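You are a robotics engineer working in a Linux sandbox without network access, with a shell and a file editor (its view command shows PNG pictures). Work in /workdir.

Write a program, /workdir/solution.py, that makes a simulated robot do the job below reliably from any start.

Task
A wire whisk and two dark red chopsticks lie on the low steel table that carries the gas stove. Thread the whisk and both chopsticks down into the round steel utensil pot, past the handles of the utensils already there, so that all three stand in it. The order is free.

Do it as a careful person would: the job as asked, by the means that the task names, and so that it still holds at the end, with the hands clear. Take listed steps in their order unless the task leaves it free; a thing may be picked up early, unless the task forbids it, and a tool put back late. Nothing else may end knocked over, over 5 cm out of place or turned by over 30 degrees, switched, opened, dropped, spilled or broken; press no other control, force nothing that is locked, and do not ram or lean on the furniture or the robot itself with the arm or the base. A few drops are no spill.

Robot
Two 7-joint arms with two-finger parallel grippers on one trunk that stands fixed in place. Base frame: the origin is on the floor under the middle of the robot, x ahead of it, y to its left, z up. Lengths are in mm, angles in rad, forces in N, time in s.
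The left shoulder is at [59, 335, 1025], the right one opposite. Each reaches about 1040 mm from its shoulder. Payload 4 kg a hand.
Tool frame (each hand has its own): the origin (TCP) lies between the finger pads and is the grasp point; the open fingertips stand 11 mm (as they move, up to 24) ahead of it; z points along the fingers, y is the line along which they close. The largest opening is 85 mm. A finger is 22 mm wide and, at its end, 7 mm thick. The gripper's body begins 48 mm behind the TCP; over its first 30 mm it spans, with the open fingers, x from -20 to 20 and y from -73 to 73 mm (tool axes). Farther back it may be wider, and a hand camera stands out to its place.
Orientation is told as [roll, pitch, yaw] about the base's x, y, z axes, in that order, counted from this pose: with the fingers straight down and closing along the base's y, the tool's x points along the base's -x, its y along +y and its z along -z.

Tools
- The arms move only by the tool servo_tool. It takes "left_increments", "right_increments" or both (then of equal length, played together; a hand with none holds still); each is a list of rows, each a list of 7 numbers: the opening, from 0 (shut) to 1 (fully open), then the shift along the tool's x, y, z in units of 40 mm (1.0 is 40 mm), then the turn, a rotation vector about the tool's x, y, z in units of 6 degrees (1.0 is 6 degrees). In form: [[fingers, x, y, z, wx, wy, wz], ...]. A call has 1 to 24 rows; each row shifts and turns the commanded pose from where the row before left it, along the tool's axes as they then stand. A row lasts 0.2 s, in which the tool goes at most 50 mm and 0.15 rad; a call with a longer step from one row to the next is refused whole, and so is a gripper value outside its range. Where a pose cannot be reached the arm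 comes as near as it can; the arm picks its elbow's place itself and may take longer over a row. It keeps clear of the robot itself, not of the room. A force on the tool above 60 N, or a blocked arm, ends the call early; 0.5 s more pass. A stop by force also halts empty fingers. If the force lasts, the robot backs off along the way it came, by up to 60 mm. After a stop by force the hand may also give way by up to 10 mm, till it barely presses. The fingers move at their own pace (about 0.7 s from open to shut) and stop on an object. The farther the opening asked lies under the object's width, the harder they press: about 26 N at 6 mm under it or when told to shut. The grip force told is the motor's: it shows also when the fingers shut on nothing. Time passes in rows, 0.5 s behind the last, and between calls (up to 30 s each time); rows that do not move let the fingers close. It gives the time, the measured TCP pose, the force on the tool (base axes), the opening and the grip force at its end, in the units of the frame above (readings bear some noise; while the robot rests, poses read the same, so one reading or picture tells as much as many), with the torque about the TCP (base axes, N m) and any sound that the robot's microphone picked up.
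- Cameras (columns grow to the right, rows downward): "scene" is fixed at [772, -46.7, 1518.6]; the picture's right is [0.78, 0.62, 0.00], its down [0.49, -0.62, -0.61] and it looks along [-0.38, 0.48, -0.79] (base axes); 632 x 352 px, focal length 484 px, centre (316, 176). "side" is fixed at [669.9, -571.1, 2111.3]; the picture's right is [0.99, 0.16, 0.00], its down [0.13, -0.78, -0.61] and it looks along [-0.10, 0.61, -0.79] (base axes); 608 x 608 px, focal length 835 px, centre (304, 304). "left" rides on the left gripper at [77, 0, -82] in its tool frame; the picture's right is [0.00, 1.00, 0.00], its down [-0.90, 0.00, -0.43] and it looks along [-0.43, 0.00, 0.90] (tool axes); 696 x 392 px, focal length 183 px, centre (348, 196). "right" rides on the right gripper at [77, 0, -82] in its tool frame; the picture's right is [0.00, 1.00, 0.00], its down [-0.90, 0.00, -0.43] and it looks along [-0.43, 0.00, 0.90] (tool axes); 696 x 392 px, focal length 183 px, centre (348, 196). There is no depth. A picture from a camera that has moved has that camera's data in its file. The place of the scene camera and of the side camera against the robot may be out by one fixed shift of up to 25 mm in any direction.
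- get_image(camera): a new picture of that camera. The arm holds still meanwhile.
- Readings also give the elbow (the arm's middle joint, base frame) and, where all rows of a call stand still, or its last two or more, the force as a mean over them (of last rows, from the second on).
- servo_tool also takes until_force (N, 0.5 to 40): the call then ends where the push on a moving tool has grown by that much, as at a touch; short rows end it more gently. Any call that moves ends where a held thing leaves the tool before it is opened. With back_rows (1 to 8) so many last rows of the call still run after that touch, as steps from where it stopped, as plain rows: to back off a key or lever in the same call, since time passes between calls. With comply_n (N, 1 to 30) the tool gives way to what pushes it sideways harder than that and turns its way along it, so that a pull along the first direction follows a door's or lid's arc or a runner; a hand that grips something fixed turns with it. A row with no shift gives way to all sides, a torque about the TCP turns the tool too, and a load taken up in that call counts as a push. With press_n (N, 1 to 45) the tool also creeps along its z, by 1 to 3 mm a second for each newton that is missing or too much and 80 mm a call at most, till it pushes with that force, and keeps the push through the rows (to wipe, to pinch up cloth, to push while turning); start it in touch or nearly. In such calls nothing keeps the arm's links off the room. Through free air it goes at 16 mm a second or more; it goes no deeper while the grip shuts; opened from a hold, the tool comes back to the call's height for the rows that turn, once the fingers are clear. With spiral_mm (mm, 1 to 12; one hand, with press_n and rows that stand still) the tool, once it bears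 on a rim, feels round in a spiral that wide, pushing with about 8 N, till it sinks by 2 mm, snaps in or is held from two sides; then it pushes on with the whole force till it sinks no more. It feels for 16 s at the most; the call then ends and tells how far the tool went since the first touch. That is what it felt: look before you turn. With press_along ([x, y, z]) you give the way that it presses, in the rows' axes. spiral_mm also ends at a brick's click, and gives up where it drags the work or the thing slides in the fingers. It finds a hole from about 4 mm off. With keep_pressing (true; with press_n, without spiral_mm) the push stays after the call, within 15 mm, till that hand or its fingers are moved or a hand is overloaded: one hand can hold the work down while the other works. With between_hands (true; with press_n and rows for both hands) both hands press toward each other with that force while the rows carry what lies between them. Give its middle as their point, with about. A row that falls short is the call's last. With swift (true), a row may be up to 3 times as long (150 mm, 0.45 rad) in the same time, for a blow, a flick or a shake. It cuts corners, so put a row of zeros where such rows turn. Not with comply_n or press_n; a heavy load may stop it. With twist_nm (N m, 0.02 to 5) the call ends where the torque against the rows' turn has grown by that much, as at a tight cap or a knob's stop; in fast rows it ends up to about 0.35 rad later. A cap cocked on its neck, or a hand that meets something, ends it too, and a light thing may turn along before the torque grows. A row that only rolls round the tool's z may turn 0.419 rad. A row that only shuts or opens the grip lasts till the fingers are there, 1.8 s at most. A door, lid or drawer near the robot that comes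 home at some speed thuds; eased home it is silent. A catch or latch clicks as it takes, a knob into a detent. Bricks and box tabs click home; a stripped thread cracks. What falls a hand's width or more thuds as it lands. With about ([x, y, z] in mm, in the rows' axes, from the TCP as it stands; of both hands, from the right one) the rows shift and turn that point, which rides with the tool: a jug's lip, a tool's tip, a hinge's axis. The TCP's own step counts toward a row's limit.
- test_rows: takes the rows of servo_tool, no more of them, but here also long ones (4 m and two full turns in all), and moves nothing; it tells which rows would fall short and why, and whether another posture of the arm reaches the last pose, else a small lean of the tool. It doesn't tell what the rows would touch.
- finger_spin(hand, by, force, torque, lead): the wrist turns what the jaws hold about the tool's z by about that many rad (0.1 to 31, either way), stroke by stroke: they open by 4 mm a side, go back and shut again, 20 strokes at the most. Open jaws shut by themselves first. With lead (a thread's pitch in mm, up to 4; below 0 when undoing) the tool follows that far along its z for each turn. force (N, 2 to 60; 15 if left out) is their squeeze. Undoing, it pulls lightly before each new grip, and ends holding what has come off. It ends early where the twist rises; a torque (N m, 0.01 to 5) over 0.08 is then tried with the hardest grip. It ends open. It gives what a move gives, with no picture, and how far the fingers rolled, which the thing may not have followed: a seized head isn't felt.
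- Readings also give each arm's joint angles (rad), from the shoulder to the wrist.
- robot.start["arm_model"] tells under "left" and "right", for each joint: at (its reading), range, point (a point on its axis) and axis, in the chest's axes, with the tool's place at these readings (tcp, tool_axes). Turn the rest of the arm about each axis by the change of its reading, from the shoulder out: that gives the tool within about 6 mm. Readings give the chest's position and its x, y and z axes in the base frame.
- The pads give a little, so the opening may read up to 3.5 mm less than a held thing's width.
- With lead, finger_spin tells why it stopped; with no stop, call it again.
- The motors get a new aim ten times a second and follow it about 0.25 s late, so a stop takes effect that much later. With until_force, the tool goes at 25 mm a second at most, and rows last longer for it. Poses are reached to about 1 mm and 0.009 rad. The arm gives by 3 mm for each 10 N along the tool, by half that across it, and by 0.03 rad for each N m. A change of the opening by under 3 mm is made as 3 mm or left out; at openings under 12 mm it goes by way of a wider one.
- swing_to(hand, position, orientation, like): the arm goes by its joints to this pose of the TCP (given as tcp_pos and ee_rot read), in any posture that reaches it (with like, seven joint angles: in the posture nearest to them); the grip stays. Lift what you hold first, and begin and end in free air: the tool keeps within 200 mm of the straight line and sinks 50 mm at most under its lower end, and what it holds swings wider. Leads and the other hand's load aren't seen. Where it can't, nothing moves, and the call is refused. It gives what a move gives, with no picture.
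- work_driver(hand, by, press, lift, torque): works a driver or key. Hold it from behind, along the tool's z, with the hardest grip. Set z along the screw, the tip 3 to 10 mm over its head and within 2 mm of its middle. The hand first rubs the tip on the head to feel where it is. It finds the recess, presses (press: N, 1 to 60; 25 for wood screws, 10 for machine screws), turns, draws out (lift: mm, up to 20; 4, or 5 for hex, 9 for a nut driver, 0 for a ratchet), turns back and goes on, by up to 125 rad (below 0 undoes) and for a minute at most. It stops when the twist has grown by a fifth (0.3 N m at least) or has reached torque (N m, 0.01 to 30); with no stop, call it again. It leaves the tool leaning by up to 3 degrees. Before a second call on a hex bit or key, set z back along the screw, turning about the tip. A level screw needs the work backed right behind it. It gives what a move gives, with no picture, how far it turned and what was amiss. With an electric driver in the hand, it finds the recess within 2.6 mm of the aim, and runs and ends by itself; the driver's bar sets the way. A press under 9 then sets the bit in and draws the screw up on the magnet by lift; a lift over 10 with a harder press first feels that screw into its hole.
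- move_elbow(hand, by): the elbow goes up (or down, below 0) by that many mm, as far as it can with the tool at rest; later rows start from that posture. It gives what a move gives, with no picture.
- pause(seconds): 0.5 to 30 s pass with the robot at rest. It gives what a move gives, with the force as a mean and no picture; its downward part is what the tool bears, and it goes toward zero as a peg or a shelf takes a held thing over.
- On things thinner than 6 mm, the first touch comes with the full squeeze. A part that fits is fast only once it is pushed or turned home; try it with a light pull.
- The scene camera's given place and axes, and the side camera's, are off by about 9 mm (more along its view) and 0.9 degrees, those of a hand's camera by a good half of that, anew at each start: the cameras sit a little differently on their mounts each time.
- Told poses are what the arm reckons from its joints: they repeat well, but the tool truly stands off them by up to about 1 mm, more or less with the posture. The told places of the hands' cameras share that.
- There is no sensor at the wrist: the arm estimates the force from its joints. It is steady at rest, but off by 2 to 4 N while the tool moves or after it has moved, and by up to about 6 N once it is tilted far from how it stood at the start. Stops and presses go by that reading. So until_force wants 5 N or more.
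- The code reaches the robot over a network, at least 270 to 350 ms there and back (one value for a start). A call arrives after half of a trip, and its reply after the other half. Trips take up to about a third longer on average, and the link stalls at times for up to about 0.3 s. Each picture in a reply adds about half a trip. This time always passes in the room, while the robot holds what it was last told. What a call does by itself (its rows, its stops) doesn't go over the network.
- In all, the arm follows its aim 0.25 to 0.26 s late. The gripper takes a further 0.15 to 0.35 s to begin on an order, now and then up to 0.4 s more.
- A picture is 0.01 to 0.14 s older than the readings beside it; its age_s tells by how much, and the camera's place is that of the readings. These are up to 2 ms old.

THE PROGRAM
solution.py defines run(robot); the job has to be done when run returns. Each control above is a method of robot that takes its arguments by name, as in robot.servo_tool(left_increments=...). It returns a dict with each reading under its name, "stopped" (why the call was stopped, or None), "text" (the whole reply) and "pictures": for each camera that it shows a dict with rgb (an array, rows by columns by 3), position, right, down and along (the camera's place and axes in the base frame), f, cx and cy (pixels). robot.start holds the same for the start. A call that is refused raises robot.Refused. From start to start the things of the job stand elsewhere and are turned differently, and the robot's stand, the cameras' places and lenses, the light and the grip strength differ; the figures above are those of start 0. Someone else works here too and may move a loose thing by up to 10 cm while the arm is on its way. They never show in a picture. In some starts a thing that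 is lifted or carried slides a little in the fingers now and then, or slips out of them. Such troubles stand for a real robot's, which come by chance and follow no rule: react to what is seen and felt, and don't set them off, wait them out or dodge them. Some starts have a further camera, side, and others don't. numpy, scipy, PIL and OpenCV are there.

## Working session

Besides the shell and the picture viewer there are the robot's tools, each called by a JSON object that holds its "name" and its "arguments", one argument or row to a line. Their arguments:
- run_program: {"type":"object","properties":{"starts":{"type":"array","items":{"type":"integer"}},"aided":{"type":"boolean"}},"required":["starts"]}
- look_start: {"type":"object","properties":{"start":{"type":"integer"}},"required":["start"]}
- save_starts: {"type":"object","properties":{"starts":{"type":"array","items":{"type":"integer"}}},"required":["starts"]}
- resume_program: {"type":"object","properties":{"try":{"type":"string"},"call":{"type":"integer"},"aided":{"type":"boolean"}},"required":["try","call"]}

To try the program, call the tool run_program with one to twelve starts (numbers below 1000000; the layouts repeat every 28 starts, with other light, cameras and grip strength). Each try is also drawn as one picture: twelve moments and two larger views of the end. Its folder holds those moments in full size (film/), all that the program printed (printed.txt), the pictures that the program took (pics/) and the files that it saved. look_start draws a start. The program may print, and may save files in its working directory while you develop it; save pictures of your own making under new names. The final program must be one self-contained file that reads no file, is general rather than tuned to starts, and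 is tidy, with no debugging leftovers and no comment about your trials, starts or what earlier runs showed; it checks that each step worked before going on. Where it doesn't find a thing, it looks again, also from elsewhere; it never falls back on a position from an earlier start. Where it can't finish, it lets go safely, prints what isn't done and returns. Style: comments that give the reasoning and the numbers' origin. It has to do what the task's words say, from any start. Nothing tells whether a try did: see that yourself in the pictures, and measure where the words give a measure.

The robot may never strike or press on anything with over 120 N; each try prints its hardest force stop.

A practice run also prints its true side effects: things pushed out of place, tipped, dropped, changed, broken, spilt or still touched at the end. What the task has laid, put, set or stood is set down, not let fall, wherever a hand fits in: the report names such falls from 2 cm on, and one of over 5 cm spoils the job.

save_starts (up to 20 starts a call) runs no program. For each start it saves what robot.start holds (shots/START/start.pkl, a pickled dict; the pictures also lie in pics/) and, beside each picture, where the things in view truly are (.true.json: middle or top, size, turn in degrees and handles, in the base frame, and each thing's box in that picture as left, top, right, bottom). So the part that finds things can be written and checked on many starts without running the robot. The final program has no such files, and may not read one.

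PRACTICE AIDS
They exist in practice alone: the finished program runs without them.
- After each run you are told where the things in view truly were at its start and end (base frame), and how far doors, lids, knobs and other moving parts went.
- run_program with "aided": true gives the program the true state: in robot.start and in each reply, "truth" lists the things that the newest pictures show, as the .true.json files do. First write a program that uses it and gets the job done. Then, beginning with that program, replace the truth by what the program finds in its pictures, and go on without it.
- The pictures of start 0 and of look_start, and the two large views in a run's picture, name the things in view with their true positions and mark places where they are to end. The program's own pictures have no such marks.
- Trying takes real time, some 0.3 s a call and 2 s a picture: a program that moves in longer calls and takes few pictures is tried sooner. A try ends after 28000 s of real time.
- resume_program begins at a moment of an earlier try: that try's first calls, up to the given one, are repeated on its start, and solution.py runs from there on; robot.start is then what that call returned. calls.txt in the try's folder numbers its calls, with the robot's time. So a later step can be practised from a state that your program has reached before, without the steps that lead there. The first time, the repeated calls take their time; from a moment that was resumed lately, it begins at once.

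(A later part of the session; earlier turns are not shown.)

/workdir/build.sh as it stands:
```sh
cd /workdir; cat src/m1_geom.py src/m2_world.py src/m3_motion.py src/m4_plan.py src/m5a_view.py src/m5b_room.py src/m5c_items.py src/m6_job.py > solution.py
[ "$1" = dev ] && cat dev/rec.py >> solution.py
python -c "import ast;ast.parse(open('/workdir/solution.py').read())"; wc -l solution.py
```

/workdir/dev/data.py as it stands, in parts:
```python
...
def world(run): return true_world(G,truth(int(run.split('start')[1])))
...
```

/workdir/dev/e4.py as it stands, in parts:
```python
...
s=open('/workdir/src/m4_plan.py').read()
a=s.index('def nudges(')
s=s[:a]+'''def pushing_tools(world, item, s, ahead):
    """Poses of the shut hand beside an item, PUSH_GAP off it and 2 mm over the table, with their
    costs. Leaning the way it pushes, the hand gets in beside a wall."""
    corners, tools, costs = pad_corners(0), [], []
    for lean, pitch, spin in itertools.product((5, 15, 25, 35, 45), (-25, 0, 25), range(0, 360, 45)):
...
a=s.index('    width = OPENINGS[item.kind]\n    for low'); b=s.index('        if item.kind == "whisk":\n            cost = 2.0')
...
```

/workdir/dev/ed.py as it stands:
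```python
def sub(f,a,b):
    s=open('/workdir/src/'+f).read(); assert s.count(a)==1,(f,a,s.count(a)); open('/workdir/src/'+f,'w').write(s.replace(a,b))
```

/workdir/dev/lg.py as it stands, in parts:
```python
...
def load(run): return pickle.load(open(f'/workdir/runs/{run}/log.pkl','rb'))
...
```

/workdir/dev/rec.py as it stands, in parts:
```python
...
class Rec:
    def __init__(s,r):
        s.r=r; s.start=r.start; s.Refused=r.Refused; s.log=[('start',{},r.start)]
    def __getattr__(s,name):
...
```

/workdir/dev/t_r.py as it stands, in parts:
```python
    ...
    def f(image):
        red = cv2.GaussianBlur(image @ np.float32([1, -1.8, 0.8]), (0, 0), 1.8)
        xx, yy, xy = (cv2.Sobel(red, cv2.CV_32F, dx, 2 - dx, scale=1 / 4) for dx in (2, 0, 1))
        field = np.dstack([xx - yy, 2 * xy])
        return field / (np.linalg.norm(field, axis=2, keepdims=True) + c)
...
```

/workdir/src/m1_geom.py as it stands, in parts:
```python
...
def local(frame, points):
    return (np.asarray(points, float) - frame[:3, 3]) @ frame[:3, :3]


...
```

View /tmp/a.png

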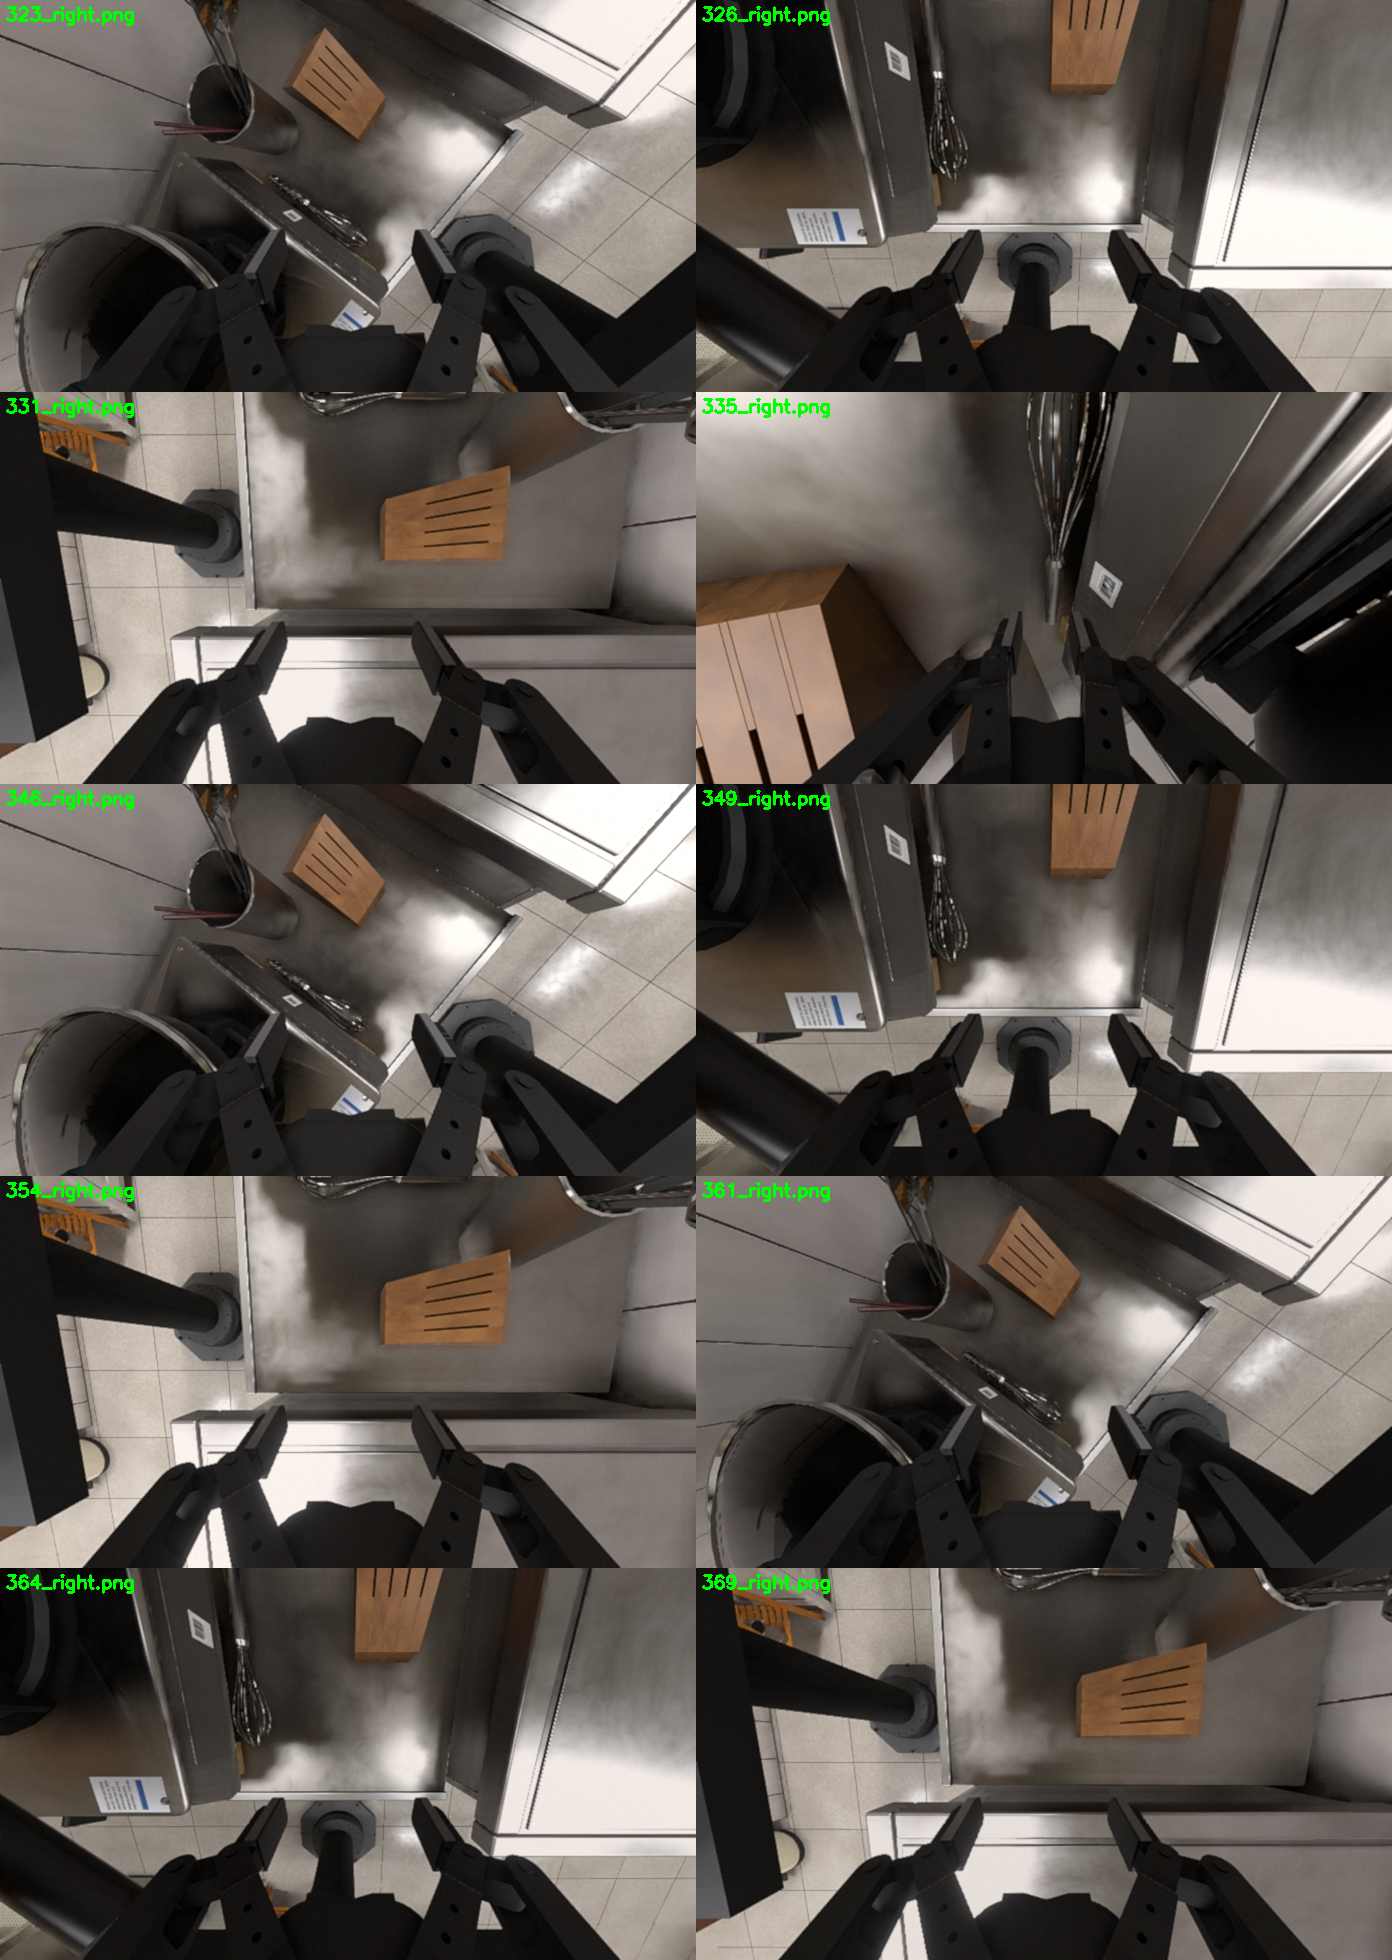

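```bash
cd /workdir && python3 -c "
import cv2,glob,numpy as np
sel=['runs/031_start2026/pics/%s.png'%n for n in '096_left 112_right 128_right 138_right 155_right 166_right 181_right 152_right'.split()]
ims=[cv2.putText(cv2.imread(f),f.split('/')[-1],(5,20),0,0.6,(0,255,0),2) for f in sel]
cv2.imwrite('/tmp/a.png',np.vstack([np.hstack(ims[i:i+2]) for i in range(0,len(ims),2)]))
"; cat src/m3_motion.py; sed -n '/^def hand_balls/,/^class/p;/^def pad_corners/,/^$/p;/^def fingertip/,/^$/p' src/m1_geom.py
```

```text
# ---------------------------------------------------------------- moving

class Setback(Exception):
    """A step did not work; the hand is to be freed and the scene looked at anew."""


def other(hand):
    return HANDS[hand == "left"]


class Body:
    """The robot's controls, with the newest readings kept."""

    def __init__(self, robot):
        self.robot, self.reading = robot, robot.start
        self.arms = {hand: Arm(robot.start, hand) for hand in HANDS}
        self.opening = dict.fromkeys(HANDS, FULL_OPENING)       # as last ordered
        self.held = dict.fromkeys(HANDS)                        # an Item in the tool frame
        self.world = None
        self.hands = []         # those that reach the bay
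        self.failed = []        # tool poses that led to a setback

    def tool(self, hand):
        rotation = Rotation.from_euler("xyz", self.reading[hand + "_ee_rot"]).as_matrix()
        return pose(rotation @ TOOL_DOWN, self.reading[hand + "_tcp_pos"])

    def joints(self, hand):
        return np.array(self.reading[hand + "_joint angles"])

    def width(self, hand):
        return self.reading[hand + "_width"]

    def rows(self, hand, rows, **stops):
        """Plays rows; tells why they were stopped, if they were."""
        for first in range(0, len(rows), 24):
            self.reading = self.robot.servo_tool(**{hand + "_increments": rows[first:first + 24]}, **stops)
            if self.reading["stopped"]:
                return self.reading["stopped"]
        return None

    def fingers(self, hand, opening):
        """Five still rows cover the gripper's delay and its travel."""
        self.opening[hand] = opening
        self.rows(hand, [[opening / FULL_OPENING] + [0.0] * 6] * 5)

    def follow(self, hand, goals, step, **stops):
        """Straight moves from pose to pose, in rows of at most step mm and 0.07 rad."""
        rows = []
        for now, goal in zip([self.tool(hand), *goals], goals):
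            shift = goal[:3, 3] - now[:3, 3]
            spin = Rotation.from_matrix(now[:3, :3].T @ goal[:3, :3]).as_rotvec()
            n = int(max(np.linalg.norm(shift) / step, np.linalg.norm(spin) / 0.07)) + 1
            for i in range(n):
                rotation = now[:3, :3] @ Rotation.from_rotvec(spin * i / n).as_matrix()
                rows.append([self.opening[hand] / FULL_OPENING, *(rotation.T @ shift / n / 40).tolist(),
                             *(spin / n / np.radians(6)).tolist()])
        return self.rows(hand, rows, **stops)

    def line(self, hand, goal, step=25, **stops):
        return self.follow(hand, [goal], step, **stops)

    def feel(self, hand, goal, force, expected=0, step=5):
        """Goes toward a pose until something is touched; gives the way that was left.
        The force estimate wanders by up to 4 N, so a touch with more than the expected way
        left counts only if a second push gets no farther."""
        left = np.inf
        for _ in range(10):
            stopped = self.line(hand, goal, step, until_force=force)
            before, left = left, np.linalg.norm(goal[:3, 3] - self.tool(hand)[:3, 3])
            if not stopped or left <= expected or before - left < 2 or self.lost(hand):
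                break
        return left

    def lost(self, hand):
        """Whether the fingers have shut on nothing: a chopstick reads 6 mm."""
        return self.held[hand] is not None and self.width(hand) < 2

    def tried(self, tools):
        """A cost for poses within 8 mm and about 8 degrees of one that led to a setback."""
        return 4 * sum(abs((tools - failed) * [60, 60, 60, 1]).max((1, 2)) < 8 for failed in self.failed)

    def balls(self, hand):
        balls = hand_balls(self.width(hand))
        return balls if self.held[hand] is None else np.r_[balls, self.held[hand].balls()]

    def robot_rods(self, hand):
        """The trunk and the other arm, as rods."""
        joints = self.arms[other(hand)].forward(self.joints(other(hand)))[1][0]
        tool, shoulder = self.tool(other(hand)), self.arms[hand].shoulder
        foot = shoulder * [1, 1, 0] + [0, 0, 690]       # the beam that carries both arms
        return [(joints[1], joints[3], 60), (joints[3], joints[5], 55), (joints[5], tool[:3, 3], 50),
                (apply(tool, [30, 0, -150]), apply(tool, [30, 0, -50]), 80),
                (foot, foot * [1, -1, 1], 130), (foot, shoulder, 70), (foot * [1, -1, 1], joints[1], 70)]

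    def gap(self, hand, q, balls, skip=(), alone=False):
        """Clearance of the arm and of what rides on its tool, for a stack of postures;
        alone leaves the rest of the robot out."""
        tools, joints, _ = self.arms[hand].forward(q)
        share = np.linspace(0, 0.8, 5)[:, None]
        forearm = joints[:, 3, None] * (1 - share) + joints[:, 5, None] * share
        points = np.concatenate([apply(tools, balls[:, :3]), forearm], 1)
        parts = [self.world.distance(points, skip)]
        if not alone:
            parts += [rod_distance(points, *rod) - 30 for rod in self.robot_rods(hand)]
        return (np.min(parts, axis=0) - np.r_[balls[:, 3], [52] * 5]).min(1)

    def route(self, hand, goal, room):
        """Postures that lead to the goal posture with room mm to spare (less near the ends,
        if they are tight), or None. Two knots between the ends are optimised, from several
        guesses. What is carried is kept low over the bay, where it can be picked up again."""
        arm, start, balls = self.arms[hand], self.joints(hand), self.balls(hand)
        ends = np.array([start, goal])
        end_gaps, end_places = self.gap(hand, ends, balls), arm.forward(ends)[0][:, :3, 3]

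        def postures(knots, count):
            knots = knots.reshape(-1, 2, 7)
            chain = np.concatenate([ends[None, :1].repeat(len(knots), 0), knots,
                                    ends[None, 1:].repeat(len(knots), 0)], 1)
            t = np.linspace(0, 3, count)
            return np.maximum(0, 1 - abs(t[:, None] - np.arange(4))) @ chain, chain

        def shortfall(q):
            places = arm.forward(q)[0][:, :3, 3]
            away = np.linalg.norm(places[:, None] - end_places, axis=2)
            return np.minimum(room, (end_gaps + 0.15 * away).min(1)) - self.gap(hand, q, balls)

        def residuals(knots):
            q, chain = postures(knots, 31)
            n, q = len(q), q.reshape(-1, 7)
            parts = [np.maximum(shortfall(q), 0) / 4, np.diff(chain, axis=1) * [2, 2, 1.4, 1.4, .8, .8, .5]]
            if self.held[hand] is not None:
                middle = local(self.world.bay, apply(arm.forward(q)[0], [self.held[hand].middle])[:, 0])
                parts.append(np.maximum(box_distance(middle, (130, 80, 0), (450, 290, 280)), 0) / 150)
            return np.concatenate([part.reshape(n, -1) for part in parts], 1)

        def slopes(knots):
            values = residuals(knots + np.r_[np.zeros((1, 14)), 2e-3 * np.eye(14)])
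            return (values[1:] - values[0]).T / 2e-3

        def clear(knots):
            return shortfall(postures(knots, 151)[0][0]).max() < 0.25 * room - 3

        straight = (start + np.outer([1 / 3, 2 / 3], goal - start)).ravel()
        if self.held[hand] is None and clear(straight):
            return ends
        bounds = np.tile(arm.low + 0.05, 2), np.tile(arm.high - 0.05, 2)
        for spread in (0.0, 0.7, 1.0, 1.0, 1.5, 1.5, 2.0, 2.0):
            noise = RNG.normal(size=(40, 7)) * [.2, .25, .3, .35, .5, .4, .5]
            guesses = np.clip(straight + spread * np.tile(noise, 2), *bounds)[:40 if spread else 1]
            guess = guesses[np.argmin((residuals(guesses) ** 2).sum(1))]
            knots = optimize.least_squares(lambda k: residuals(k)[0], guess, slopes, bounds,
                                           max_nfev=25, ftol=0.005).x
            if clear(knots):
                return postures(knots, 4)[0][0]
        return None

    def travel(self, hand, goal):
        """Swings to a posture along a clear route, in hops of at most 0.7 rad a joint, over
        which the robot's own way between two postures stays close to the planned one.
        Tells whether there was such a route."""
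        for room in (25, 14):
            route = self.route(hand, goal, room)
            if route is not None:
                break
        else:
            return False
        for a, b in zip(route, route[1:]):
            hops = int(abs(b - a).max() / 0.7) + 1
            for q in np.linspace(a, b, hops + 1)[1:]:
                self.swing(hand, q)
        return True

    def swing(self, hand, q):
        """One hop. Where the robot refuses it, as it may with a straight wrist, the tool follows
        the same path in rows."""
        arm = self.arms[hand]
        tool = arm.forward(q)[0][0]
        try:
            self.reading = self.robot.swing_to(
                hand=hand, position=tool[:3, 3].tolist(), like=q.tolist(),
                orientation=Rotation.from_matrix(tool[:3, :3] @ TOOL_DOWN).as_euler("xyz").tolist())
            stopped = self.reading["stopped"]
        except self.robot.Refused:
            stopped = self.follow(hand, arm.forward(np.linspace(self.joints(hand), q, 6)[1:])[0], 20)
        if stopped or self.lost(hand):
            raise Setback("a swing ended early: %s" % (stopped or "the hand is empty"))

    def best_postures(self, hand, goals, balls, skip=(), near=None, alone=False, room=0):
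        """For each pose of a stack, the most comfortable posture with room mm to spare, and its
        cost (infinite where there is none)."""
        arm, seeds = self.arms[hand], 16
        near = self.joints(hand) if near is None else near
        toward = goals[:, :3, 3].mean(0) - arm.shoulder
        q = [0, 0.8, 0, 1.2, 0, 0.8, 0] + RNG.uniform(-1, 1, (len(goals), seeds, 7)) * [.8, .4, 1.1, .4, 2, .8, 3]
        q[..., 0] += np.arctan2(toward[1], toward[0]) * arm.axes[0, 2]
        q[:, 0] = near
        q, arrived = arm.inverse(np.repeat(goals, seeds, 0), q.reshape(-1, 7))
        cost = arm.strain(q) + 0.15 * np.linalg.norm(q - near, axis=1)
        cost[~arrived] = np.inf
        if arrived.any():
            gap = self.gap(hand, q[arrived], balls, skip, alone) - room
            cost[arrived] += np.where(gap > 0, np.maximum(15 - gap, 0) / 10, np.inf)
        best = cost.reshape(-1, seeds).argmin(1) + seeds * np.arange(len(goals))
        return q[best], cost[best]

    def go(self, hand, goals, penalties=0, room=0):
        """Travels to the best of some poses; an empty hand gets room to open there."""
        balls = hand_balls(FULL_OPENING) if self.held[hand] is None else self.balls(hand)
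        if len(goals):
            q, cost = self.best_postures(hand, np.array(goals), balls, room=room)
            if any(np.isfinite(cost[i]) and self.travel(hand, q[i]) for i in np.argsort(cost + penalties)[:3]):
                return
        raise Setback("the %s arm has no clear way there" % hand)
def fingertip(width):
    """How far the fingertips stand ahead of the TCP: they ride on 57.5 mm links, from
    11 mm when open to 24 mm when shut."""
    return np.sqrt(57.5 ** 2 - (width / 2 - 5.5) ** 2) - 33.0

def pad_corners(width):
    return np.array([[x, side * (width / 2 + PAD_THICK), fingertip(width)]
                     for x in (-PAD_HALF, PAD_HALF) for side in (-1, 1)])

def hand_balls(width):
    """The hand as balls (x, y, z, radius) in the tool frame, measured from its outline in
    pictures. The first four are the corners of the fingertips."""
    half, tip, share = width / 2, fingertip(width), width / FULL_OPENING
    bend = np.array([half + 25.5, tip - 51])
    knuckle = np.array([55.3 + 6.7 * share, -63.5 - 23.5 * share])
    finger = [(7.5, half + 3.5, tip - 3.5, 3.5), (7.5, half + 5, tip - 19, 5),
              (7, half + 11, tip - 37, 8), (6, *bend, 7.5), (5, *(bend + knuckle) / 2, 8),
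              (5, *knuckle, 8.5), (12, half / 2 + 12, tip / 2 - 60, 9)]
    balls = [(sx * x, sy * y, z, r) for x, y, z, r in finger for sx in (-1, 1) for sy in (-1, 1)]
    balls += [(0, 16, -88, 31), (0, -16, -88, 31), (0, 0, -122, 41), (-38, 0, -102, 21)]
    balls += [(0, 0, z, 45) for z in (-155, -190, -230, -270, -310)]
    balls += [(81, 0, -98, 27), (55, 0, -125, 22)]                  # camera and its bracket
    balls += [(62, y, -155, 25) for y in (-28, 0, 28)]              # the housing behind it
    return np.array(balls, float)


class Arm:
```

View /tmp/a.png

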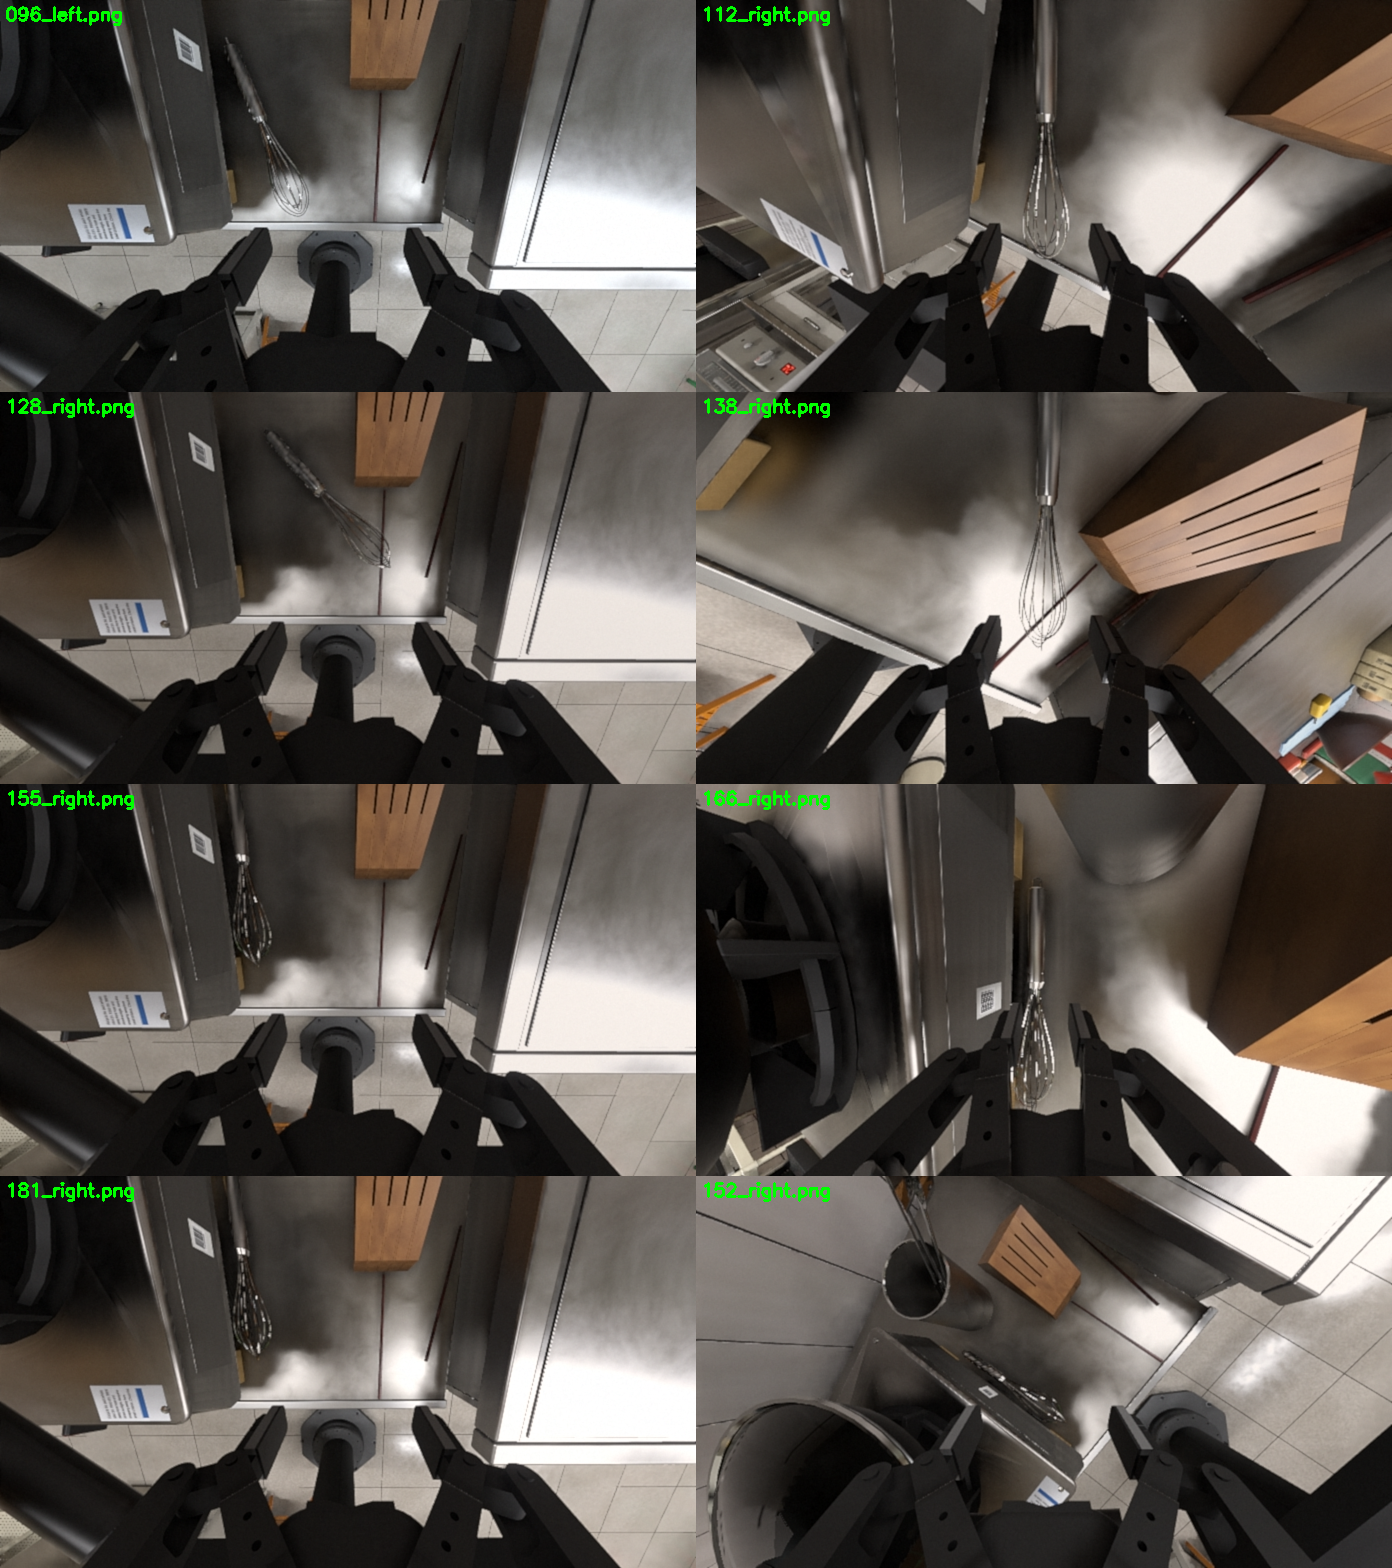

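```bash
cd /workdir && sh build.sh dev && cat dev/mc.py && sed -n 1,200p dev/data.py
```

```text
1620 solution.py
from data import *
import time
def placements(W,kind,n,seed=1):
    rng=np.random.default_rng(seed); out=[]
    while len(out)<n:
        m=[rng.uniform(80,330),rng.uniform(10,370),0]; a=rng.uniform(0,2*np.pi) if len(out)%2 else rng.normal()*.25+np.pi*rng.integers(2)
        it=Item.lying(kind,apply(W.bay,m),a,W.table); W.lying=[]
        b=it.balls(); b[:,2]+=8*(local(W.bay,b[:,:3])[:,0]<25)
        e=local(W.bay,it.ends)
        if W.gap(pose()[None],b,('table',))[0]>0 and e[:,0].min()>(-30 if kind=='whisk' else 18) and e[:,1].min()>4: out.append(it)
    return out
def setup(run):
    L=load(run); W=world(run)
    class R: start=L[0][2]; Refused=Exception
    b=Body(R); b.world=W; b.reading=[x[2] for x in L if 'left_width' in x[2]][-1]; b.hands=list(HANDS); W.doubt=0
    return b,W
if __name__=='__main__':
    b,W=setup(sys.argv[1]); kind=sys.argv[2]; c=collections.Counter(); t0=time.time()
    for it in placements(W,kind,int(sys.argv[3])):
        W.lying=[it]
        r='pick' if plan_pick(b,it) else (lambda p:'none' if not p else 'drag' if p[3] else 'push')(plan_shift(b,it))
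        c[r]+=1
        if r=='none': print(local(W.bay,it.ends)[:,:2].round().astype(int).tolist(),len(clear_grips(W,it)),flush=True)
    print(c,'%.0fs'%(time.time()-t0))
from off import *
from lg import *
import os
G=load_src(['m1_geom.py','m2_world.py','m3_motion.py','m4_plan.py','m5a_view.py']+[m for m in ['m5b_room.py','m5c_items.py','m6_job.py'] if os.path.exists('/workdir/src/'+m)]); globals().update(G)
RUNS=['009_start1','011_start2','011_start3','011_start4','012_start3','012_start5','012_start6','012_start8','012_start11','012_start13','012_start17']
NEW=sorted(os.path.basename(os.path.dirname(f)) for f in glob.glob('/workdir/runs/*/trace.txt'))
def views(run):
    L=load(run); out=[]; last=L[0][2]
    for i,(n,kw,rep) in enumerate(L):
        if 'left_tcp_pos' in rep: last=rep
        for c,p in rep.get('pictures',{}).items():
            v=View(p,None,last[c+'_width'] if c in HANDS else None); v.cam=c; v.i=i; v.truth=rep.get('truth'); v.reading=last
            if c in HANDS:
                v.width=last[c+'_width']; v.tool=pose(Rotation.from_euler('xyz',last[c+'_ee_rot']).as_matrix()@TOOL_DOWN,last[c+'_tcp_pos'])
            out.append(v)
    return out
def world(run): return true_world(G,truth(int(run.split('start')[1])))
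def calibrated(run,redo=False):
    V=views(run); f=f'/workdir/v/mount_{run}.pkl'
    if redo or not os.path.exists(f):
        pickle.dump({h:mount_error([v for v in V if v.cam==h and v.width>84 and v.i>2][:7]) for h in HANDS},open(f,'wb'))
    M=pickle.load(open(f,'rb'))
    for v in V:
        if v.cam in M: v.pose=v.told@M[v.cam]
    return V,M
def fm(M): return np.degrees(Rotation.from_matrix(M[:3,:3]).as_rotvec()).round(2).tolist(),M[:3,3].round(1).tolist()
def overlay(v,W,items=(),gamma=0.75,scale=1,mask=False):
    im=(255*(cv2.cvtColor(v.rgb,cv2.COLOR_RGB2BGR)/255.)**gamma).astype(np.uint8)
    if mask: im[v.free==0]=im[v.free==0]//2+np.array([60,0,60],np.uint8)
    im=cv2.resize(im,None,fx=scale,fy=scale,interpolation=cv2.INTER_CUBIC)
    def dots(P,c):
        for p in v.pixels(P):
            if 0<=p[0]<v.rgb.shape[1] and 0<=p[1]<v.rgb.shape[0]: cv2.circle(im,tuple(int(round((x+.5)*scale-.5)) for x in p),0 if scale<2 else 1,c,-1)
    if W is not None:
        for E,F,c in ((BAY,W.bay,(0,255,0)),(BLOCK,W.block,(255,255,0)),(POT,W.pot,(0,255,255))):
            dots(apply(F,E.points),c)
    for it in items: dots(it.ends,(255,0,255))
    cv2.putText(im,'%s %d'%(getattr(v,'cam',''),getattr(v,'i',0)),(5,15),0,.5,(0,0,255))
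    return im
KIND={'whisk':'whisk','red lacquer chopstick':'chopstick'}
def true_items(T,up=False):
    out={}
    for t in T:
        k=KIND.get(t['name'])
        if k and t['foot_top_z'][1]<760: out[tuple(t['centre'])]=Item.lying(k,np.array(t['centre']),np.radians(t['yaw']+(0 if k=='whisk' else 180)),680)
    res=[]
    for it in out.values():
        if all(r.kind!=it.kind or np.linalg.norm(r.middle-it.middle)>3 for r in res): res.append(it)
    return res
def surveys(run):
    """groups of three consecutive open-hand views"""
    V,M=calibrated(run); out=[]; cur=[]
    for v in V:
        if v.cam in HANDS and v.width>80 and v.i>8:
            if cur and cur[-1].cam!=v.cam: out.append(cur); cur=[]
            cur.append(v)
        elif v.cam in HANDS and cur: out.append(cur); cur=[]
    if cur: out.append(cur)
    return [g[-3:] for g in out]
def err(A,B,at=(0,0,0)):
    E=np.linalg.inv(A)@B
    return '(%5.1f %5.1f %5.1f |%5.1f)'%(*(apply(E,at)-at),np.degrees(np.arctan2(E[1,0],E[0,0])))
YOFF=0
def held(run):
    """(view, true item in base frame, lower end first)"""
    V,M=calibrated(run); out=[]; L=load(run)
    for v in V:
        if v.cam not in HANDS or not (3<v.width<8 or 30<v.width<55) or v.i<30: continue
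        kind='whisk' if v.width>20 else 'chopstick'
        T=[t for t in v.truth if KIND.get(t['name'])==kind]
        for j in (1,2):
            if v.i+j<len(L) and L[v.i+j][0]=='get_image': T+=[t for t in L[v.i+j][2]['truth'] if KIND.get(t['name'])==kind]
        T=[t for t in T if np.linalg.norm(local(v.tool,t['centre'])-[55,0,40])<80]
        if not T: continue
        t=min(T,key=lambda t:abs(local(v.tool,t['centre'])[1])); c=np.array(t['centre'])
        if kind=='whisk':
            j=max(j for j in range(v.i) if L[j][0]=='servo_tool' and v.cam+'_increments' in L[j][1] and L[j][1][v.cam+'_increments'][0]==[0.0]*7)
            Rg=Rotation.from_euler('xyz',L[j][2][v.cam+'_ee_rot']).as_matrix()@TOOL_DOWN
            B=axes(c-t['handles'][0],v.tool[:3,:3]@Rg.T@Z)   # x: up, z: along
            hp=np.array(t['handles'][0]); c=c-7.3*B[:,0]+YOFF*B[:,1]
        a=unit(c-t['handles'][0]) if kind=='whisk' else unit(apply(v.tool,[-7,0,20.5])-c)
        l=PROFILES[kind][0][-1]
        out.append((v,Item(kind,c-a*l/2,c+a*l/2)))
    return out
```

{"name": "resume_program", "arguments": {
  "try": "031_start2026",
  "call": 118,
  "aided": true
}}

```text
start 2026: the program ran to its end; ended at 300 s after 0 calls; force stops 0; side effects: none; picture: runs/032_start2026/film.png
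truly, at the start (base frame, mm): whisk middle [674.0, 62.0, 707.0], turned -160.0 degrees; utensil pot top [935.0, 15.0, 684.0], turned 0.0 degrees; red lacquer chopstick middle [701.0, -221.0, 683.0], turned -9.0 degrees; red lacquer chopstick middle [630.0, -120.0, 683.0], turned 0.0 degrees; near burner knob middle [532.0, 295.0, 789.0], turned to 0.0 degrees (shut 0.0, open 160.0); black wok middle [712.0, 236.0, 912.0], turned -132.0 degrees; glass wok lid middle [765.0, 295.0, 984.0], turned 0.0 degrees; slotted wooden block middle [845.0, -115.0, 750.0], turned 0.0 degrees
truly, at the end (base frame, mm): whisk middle [744.0, 96.0, 697.0], turned -180.0 degrees; utensil pot top [935.0, 15.0, 684.0], turned 0.0 degrees; red lacquer chopstick middle [701.0, -221.0, 683.0], turned -9.0 degrees; red lacquer chopstick middle [630.0, -120.0, 683.0], turned 0.0 degrees; black wok middle [712.0, 236.0, 912.0], turned -132.0 degrees; steel skimmer middle [916.0, -30.0, 811.0], turned 64.0 degrees; glass wok lid middle [765.0, 295.0, 984.0], turned 0.0 degrees; steel ladle middle [932.0, -32.0, 820.0], turned 60.0 degrees; slotted wooden block middle [845.0, -115.0, 750.0], turned 0.0 degrees; steel wok turner middle [952.0, -27.0, 826.0], turned 59.0 degrees; near burner knob middle [532.0, 295.0, 789.0], turned to 0.0 degrees (shut 0.0, open 160.0); steel utensil pot middle [935.0, 15.0, 755.0], turned 0.0 degrees; far burner knob middle [532.0, 630.0, 789.0], turned to 0.0 degrees (shut 0.0, open 160.0)
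truly, parts that move: near burner knob turns from 0 (shut) to 160 (open) degrees: 0 at the start, 0 to 0 on the way, 0 at the end; far burner knob turns from 0 (shut) to 160 (open) degrees: 0 at the start, 0 to 0 on the way, 0 at the end; steel worktop first drawer slides from 0 (shut) to 464 (open) mm: 0 at the start, 0 to 0 on the way, 0 at the end
```

```bash
cd /workdir; ls runs/032_start2026; cat runs/032_start2026/trace.txt; cat runs/032_start2026/printed.txt; ls -d runs/03[2-9]*
```

```text
calls.txt
film
film.png
log.pkl
notes.pkl
printed.txt
solution.py
trace.txt
Traceback (most recent call last):
  File "solution.py", line 1615, in run
    try: _run(r)
         ~~~~^^^
  File "solution.py", line 1553, in run
    job.work()
    ~~~~~~~~^^
  File "solution.py", line 1532, in work
    self.find_room()
    ~~~~~~~~~~~~~~^^
  File "solution.py", line 1280, in find_room
    world = self.world = body.world = World(self.find_bay())
                                            ~~~~~~~~~~~~~^^
  File "solution.py", line 1267, in find_bay
    bay = rough_bay([View(picture, width=body.width(camera) if camera in HANDS else None)
  File "solution.py", line 996, in rough_bay
    frames, scores = BAY.search(views, pose(place=Z * TABLE_HEIGHT), (0, -1000), (1000, 700), 8,
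                     ~~~~~~~~~~^^^^^^^^^^^^^^^^^^^^^^^^^^^^^^^^^^^^^^^^^^^^^^^^^^^^^^^^^^^^^^^^^
  File "solution.py", line 882, in search
    fields[level] = field[..., 0] + 1j * field[..., 1]
                                         ~~~~~^^^^^^^^
IndexError: index 1 is out of bounds for axis 1 with size 1

calls 1 t 299.6 cpu 1
runs/032_start2026
```

```bash
cd /workdir && python3 - <<'E'
import sys; sys.path.insert(0,'dev')
from ed import sub
sub('dev/rec.py',"s.r=r; s.start=r.start; s.Refused=r.Refused; s.log=[('start',{},r.start)]",
"s.r=r; s.start=dict(r.start); s.Refused=r.Refused; s.log=[('start',{},s.start)]\n        if len(s.start.get('pictures',{}))<3: s.start['pictures']={c:r.get_image(camera=c)['pictures'][c] for c in ('scene','side','left','right')}")
E
python3 -c "
import pickle;L=pickle.load(open('/workdir/runs/032_start2026/log.pkl','rb'));print(list(L[0][2].keys()))"; sh build.sh dev
```

```text
['stopped', 'text', 't', 'left_tcp_pos', 'left_ee_rot', 'left_force', 'left_mean force', 'left_ft_torque', 'left_width', 'left_gripper_force', 'left_joint angles', 'left_elbow', 'right_tcp_pos', 'right_ee_rot', 'right_force', 'right_mean force', 'right_ft_torque', 'right_width', 'right_gripper_force', 'right_joint angles', 'right_elbow', "right joints allow a turn about the tool's z of", 'chest position', 'chest axes', 'truth', 'pictures', 'arm_model']
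1620 solution.pyTraceback (most recent call last):
  File "<stdin>", line 3, in <module>
  File "/workdir/dev/ed.py", line 2, in sub
    s=open('/workdir/src/'+f).read(); assert s.count(a)==1,(f,a,s.count(a)); open('/workdir/src/'+f,'w').write(s.replace(a,b))
      ~~~~^^^^^^^^^^^^^^^^^^^
FileNotFoundError: [Errno 2] No such file or directory: '/workdir/src/dev/rec.py'
```

{"name": "resume_program", "arguments": {
  "try": "031_start2026",
  "call": 118,
  "aided": true
}}

```text
start 2026: the program ran to its end; ended at 300 s after 0 calls; force stops 0; side effects: none; picture: runs/033_start2026/film.png
truly, at the start (base frame, mm): whisk middle [674.0, 62.0, 707.0], turned -160.0 degrees; utensil pot top [935.0, 15.0, 684.0], turned 0.0 degrees; red lacquer chopstick middle [701.0, -221.0, 683.0], turned -9.0 degrees; red lacquer chopstick middle [630.0, -120.0, 683.0], turned 0.0 degrees; near burner knob middle [532.0, 295.0, 789.0], turned to 0.0 degrees (shut 0.0, open 160.0); black wok middle [712.0, 236.0, 912.0], turned -132.0 degrees; glass wok lid middle [765.0, 295.0, 984.0], turned 0.0 degrees; slotted wooden block middle [845.0, -115.0, 750.0], turned 0.0 degrees
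truly, at the end (base frame, mm): whisk middle [744.0, 96.0, 697.0], turned -180.0 degrees; utensil pot top [935.0, 15.0, 684.0], turned 0.0 degrees; red lacquer chopstick middle [701.0, -221.0, 683.0], turned -9.0 degrees; red lacquer chopstick middle [630.0, -120.0, 683.0], turned 0.0 degrees; black wok middle [712.0, 236.0, 912.0], turned -132.0 degrees; steel skimmer middle [916.0, -30.0, 811.0], turned 64.0 degrees; glass wok lid middle [765.0, 295.0, 984.0], turned 0.0 degrees; steel ladle middle [932.0, -32.0, 820.0], turned 60.0 degrees; slotted wooden block middle [845.0, -115.0, 750.0], turned 0.0 degrees; steel wok turner middle [952.0, -27.0, 826.0], turned 59.0 degrees; near burner knob middle [532.0, 295.0, 789.0], turned to 0.0 degrees (shut 0.0, open 160.0); steel utensil pot middle [935.0, 15.0, 755.0], turned 0.0 degrees; far burner knob middle [532.0, 630.0, 789.0], turned to 0.0 degrees (shut 0.0, open 160.0)
truly, parts that move: near burner knob turns from 0 (shut) to 160 (open) degrees: 0 at the start, 0 to 0 on the way, 0 at the end; far burner knob turns from 0 (shut) to 160 (open) degrees: 0 at the start, 0 to 0 on the way, 0 at the end; steel worktop first drawer slides from 0 (shut) to 464 (open) mm: 0 at the start, 0 to 0 on the way, 0 at the end
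```

```bash
cd /workdir && python3 - <<'E'
s=open('dev/rec.py').read()
a="s.r=r; s.start=r.start; s.Refused=r.Refused; s.log=[('start',{},r.start)]"
if a in s:
    s=s.replace(a,"s.r=r; s.start=dict(r.start); s.Refused=r.Refused; s.log=[('start',{},s.start)]\n        if len(s.start.get('pictures',{}))<3: s.start['pictures']={c:r.get_image(camera=c)['pictures'][c] for c in ('scene','side','left','right')}")
    open('dev/rec.py','w').write(s)
E
sh build.sh dev; grep -c "s.start.get('pictures'" solution.py; python3 -c "import ast;ast.parse(open('/workdir/solution.py').read());print('ok')"
```

```text
1621 solution.py
1
ok
```

{"name": "resume_program", "arguments": {
  "try": "031_start2026",
  "call": 118,
  "aided": true
}}

```text
start 2026: the program ran to its end; ended at 1046 s after 315 calls; force stops 0; side effects: none; picture: runs/034_start2026/film.png
truly, at the start (base frame, mm): whisk middle [674.0, 62.0, 707.0], turned -160.0 degrees; utensil pot top [935.0, 15.0, 684.0], turned 0.0 degrees; red lacquer chopstick middle [701.0, -221.0, 683.0], turned -9.0 degrees; red lacquer chopstick middle [630.0, -120.0, 683.0], turned 0.0 degrees; near burner knob middle [532.0, 295.0, 789.0], turned to 0.0 degrees (shut 0.0, open 160.0); black wok middle [712.0, 236.0, 912.0], turned -132.0 degrees; glass wok lid middle [765.0, 295.0, 984.0], turned 0.0 degrees; slotted wooden block middle [845.0, -115.0, 750.0], turned 0.0 degrees
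truly, at the end (base frame, mm): whisk middle [934.0, 54.0, 817.0], turned 21.0 degrees; utensil pot top [935.0, 15.0, 684.0], turned 0.0 degrees; red lacquer chopstick middle [914.0, 32.0, 783.0], turned -112.0 degrees; red lacquer chopstick middle [903.0, 41.0, 785.0], turned -110.0 degrees; far burner knob middle [532.0, 630.0, 789.0], turned to 0.0 degrees (shut 0.0, open 160.0)
truly, parts that move: near burner knob turns from 0 (shut) to 160 (open) degrees: 0 at the start, 0 to 0 on the way, 0 at the end; far burner knob turns from 0 (shut) to 160 (open) degrees: 0 at the start, 0 to 0 on the way, 0 at the end; steel worktop first drawer slides from 0 (shut) to 464 (open) mm: 0 at the start, 0 to 0 on the way, 0 at the end; steel worktop first left door turns from 0 (shut) to 92 (open) degrees: 0 at the start, 0 to 0 on the way, 0 at the end
```

```bash
cd /workdir && cat runs/034_start2026/trace.txt | cut -c1-200 | head -50; cd dev; python3 -c "
from data import *
W=world('034_start2026'); print(W.bay[:3,3], local(W.bay,[744,96,697]))
L=load('034_start2026')
for n,kw,rep in L:
    for t in rep.get('truth') or []:
        if t['name']=='whisk': print(t); raise SystemExit
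"
```

```text
#13 place_furniture True n3 (497.8 -250.8 674.7|-0.1) (343.9 136.0 0.0|0.4) (433.5 264.9 0.0|-0.2)
#28 place_furniture True n7 (498.9 -250.8 678.9|0.0) (345.8 135.9 0.0|-0.2) (435.8 266.0 0.0|6.5)
#56 place_furniture True n14 (499.2 -250.4 679.6|0.0) (345.4 135.2 0.0|-0.4) (435.8 265.4 0.0|-0.3)
#69 score_in_place 0.58
#69 score_in_place 0.44
#69 find_lying n3 ch[[19, 131], [239, 130]] ch[[311, 11], [94, 46]] wh[[384, 350], [96, 330]]
#69 shift wh[[384, 350], [96, 330]] right open34 wh[[358, 319], [70, 300]]
#76 lying_shift [-8.3, -9.5]
#97 score_in_place 0.59
#97 score_in_place 0.43
#97 find_lying n3 ch[[20, 131], [240, 130]] ch[[311, 12], [94, 47]] wh[[368, 329], [80, 309]]
#97 pick wh[[368, 329], [80, 309]] right
#102 lying_shift [5.6, -1.0]
#116 held_item p5.8 y-0.2 tip[198, -1, 29] -> p14.7 y-0.2 tip[193, -1, 58] 0.23 w38.8 foot[18, 30, 178]
#116 score_in_place 0.50
#120 held_item p14.7 y-0.2 tip[193, -1, 58] -> p15.3 y-0.2 tip[192, -1, 59] 0.20 w36.9 foot[-9, 21, 179]
#120 score_in_place 0.50
#123 held_item p15.3 y-0.2 tip[192, -1, 59] -> p17.5 y-0.2 tip[190, -1, 65] 0.16 w36.9 foot[-4, 21, 128]
#123 score_in_place 0.35
#126 lower -22.6
#145 score_in_place 0.53
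#145 score_in_place 0.44
#145 find_lying n3 ch[[20, 130], [240, 131]] ch[[312, 12], [95, 47]]
#145 pick ch[[20, 130], [240, 131]] right
#150 lying_shift [0.3, -0.3]
  #156 servo r t683 [548.5, -119.9, 775.0] F [0, 2, -1] w 0.0  stopped in row 6 (right hand): the held thing left the tool; the commanded pose is now the
#156 lay_back 
Looking again: the chopstick did not come up with the hand.
#170 score_in_place 0.50
#170 score_in_place 0.43
#170 find_lying n3 ch[[312, 12], [95, 47]] ch[[19, 131], [239, 131]]
#170 pick ch[[19, 131], [239, 131]] right
#174 lying_shift [0.0, -0.2]
#188 held_item p20.0 y0.2 tip[175, 1, 89] -> p22.9 y0.2 tip[174, 1, 91] 0.41 w6.1 foot[-19, 2, 180]
#188 score_in_place 0.51
#191 held_item p22.9 y0.2 tip[174, 1, 91] -> p22.4 y0.2 tip[174, 1, 91] 0.36 w6.1 foot[-23, 3, 129]
#191 score_in_place 0.40
#194 lower -2.4
#213 score_in_place 0.47
#213 score_in_place 0.44
#213 find_lying n3 ch[[311, 12], [94, 47]]
#213 shift ch[[311, 12], [94, 47]] right open0 ch[[318, 52], [100, 87]]
#216 lying_shift [-0.6, 0.9]
#236 score_in_place 0.49
#236 score_in_place 0.44
#236 find_lying n3 ch[[311, 14], [103, 85]]
#236 pick ch[[311, 14], [103, 85]] right
#241 lying_shift [1.1, 0.6]
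  #247 servo r t898 [629.7, -175.2, 771.8] F [1, 1, -3] w 0.0  stopped in row 6 (right hand): the held thing left the tool; the commanded pose is now the
#247 lay_back 
[ 500. -250.  680.] [244. 346.  17.]
{'name': 'whisk', 'centre': [744.0, 96.0, 697.0], 'size': [289.0, 56.0, 53.0], 'yaw': -180.0, 'tilt': 108, 'foot_top_z': [647.0, 747.0], 'handles': [[824.0, 107.0, 694.0]]}
```

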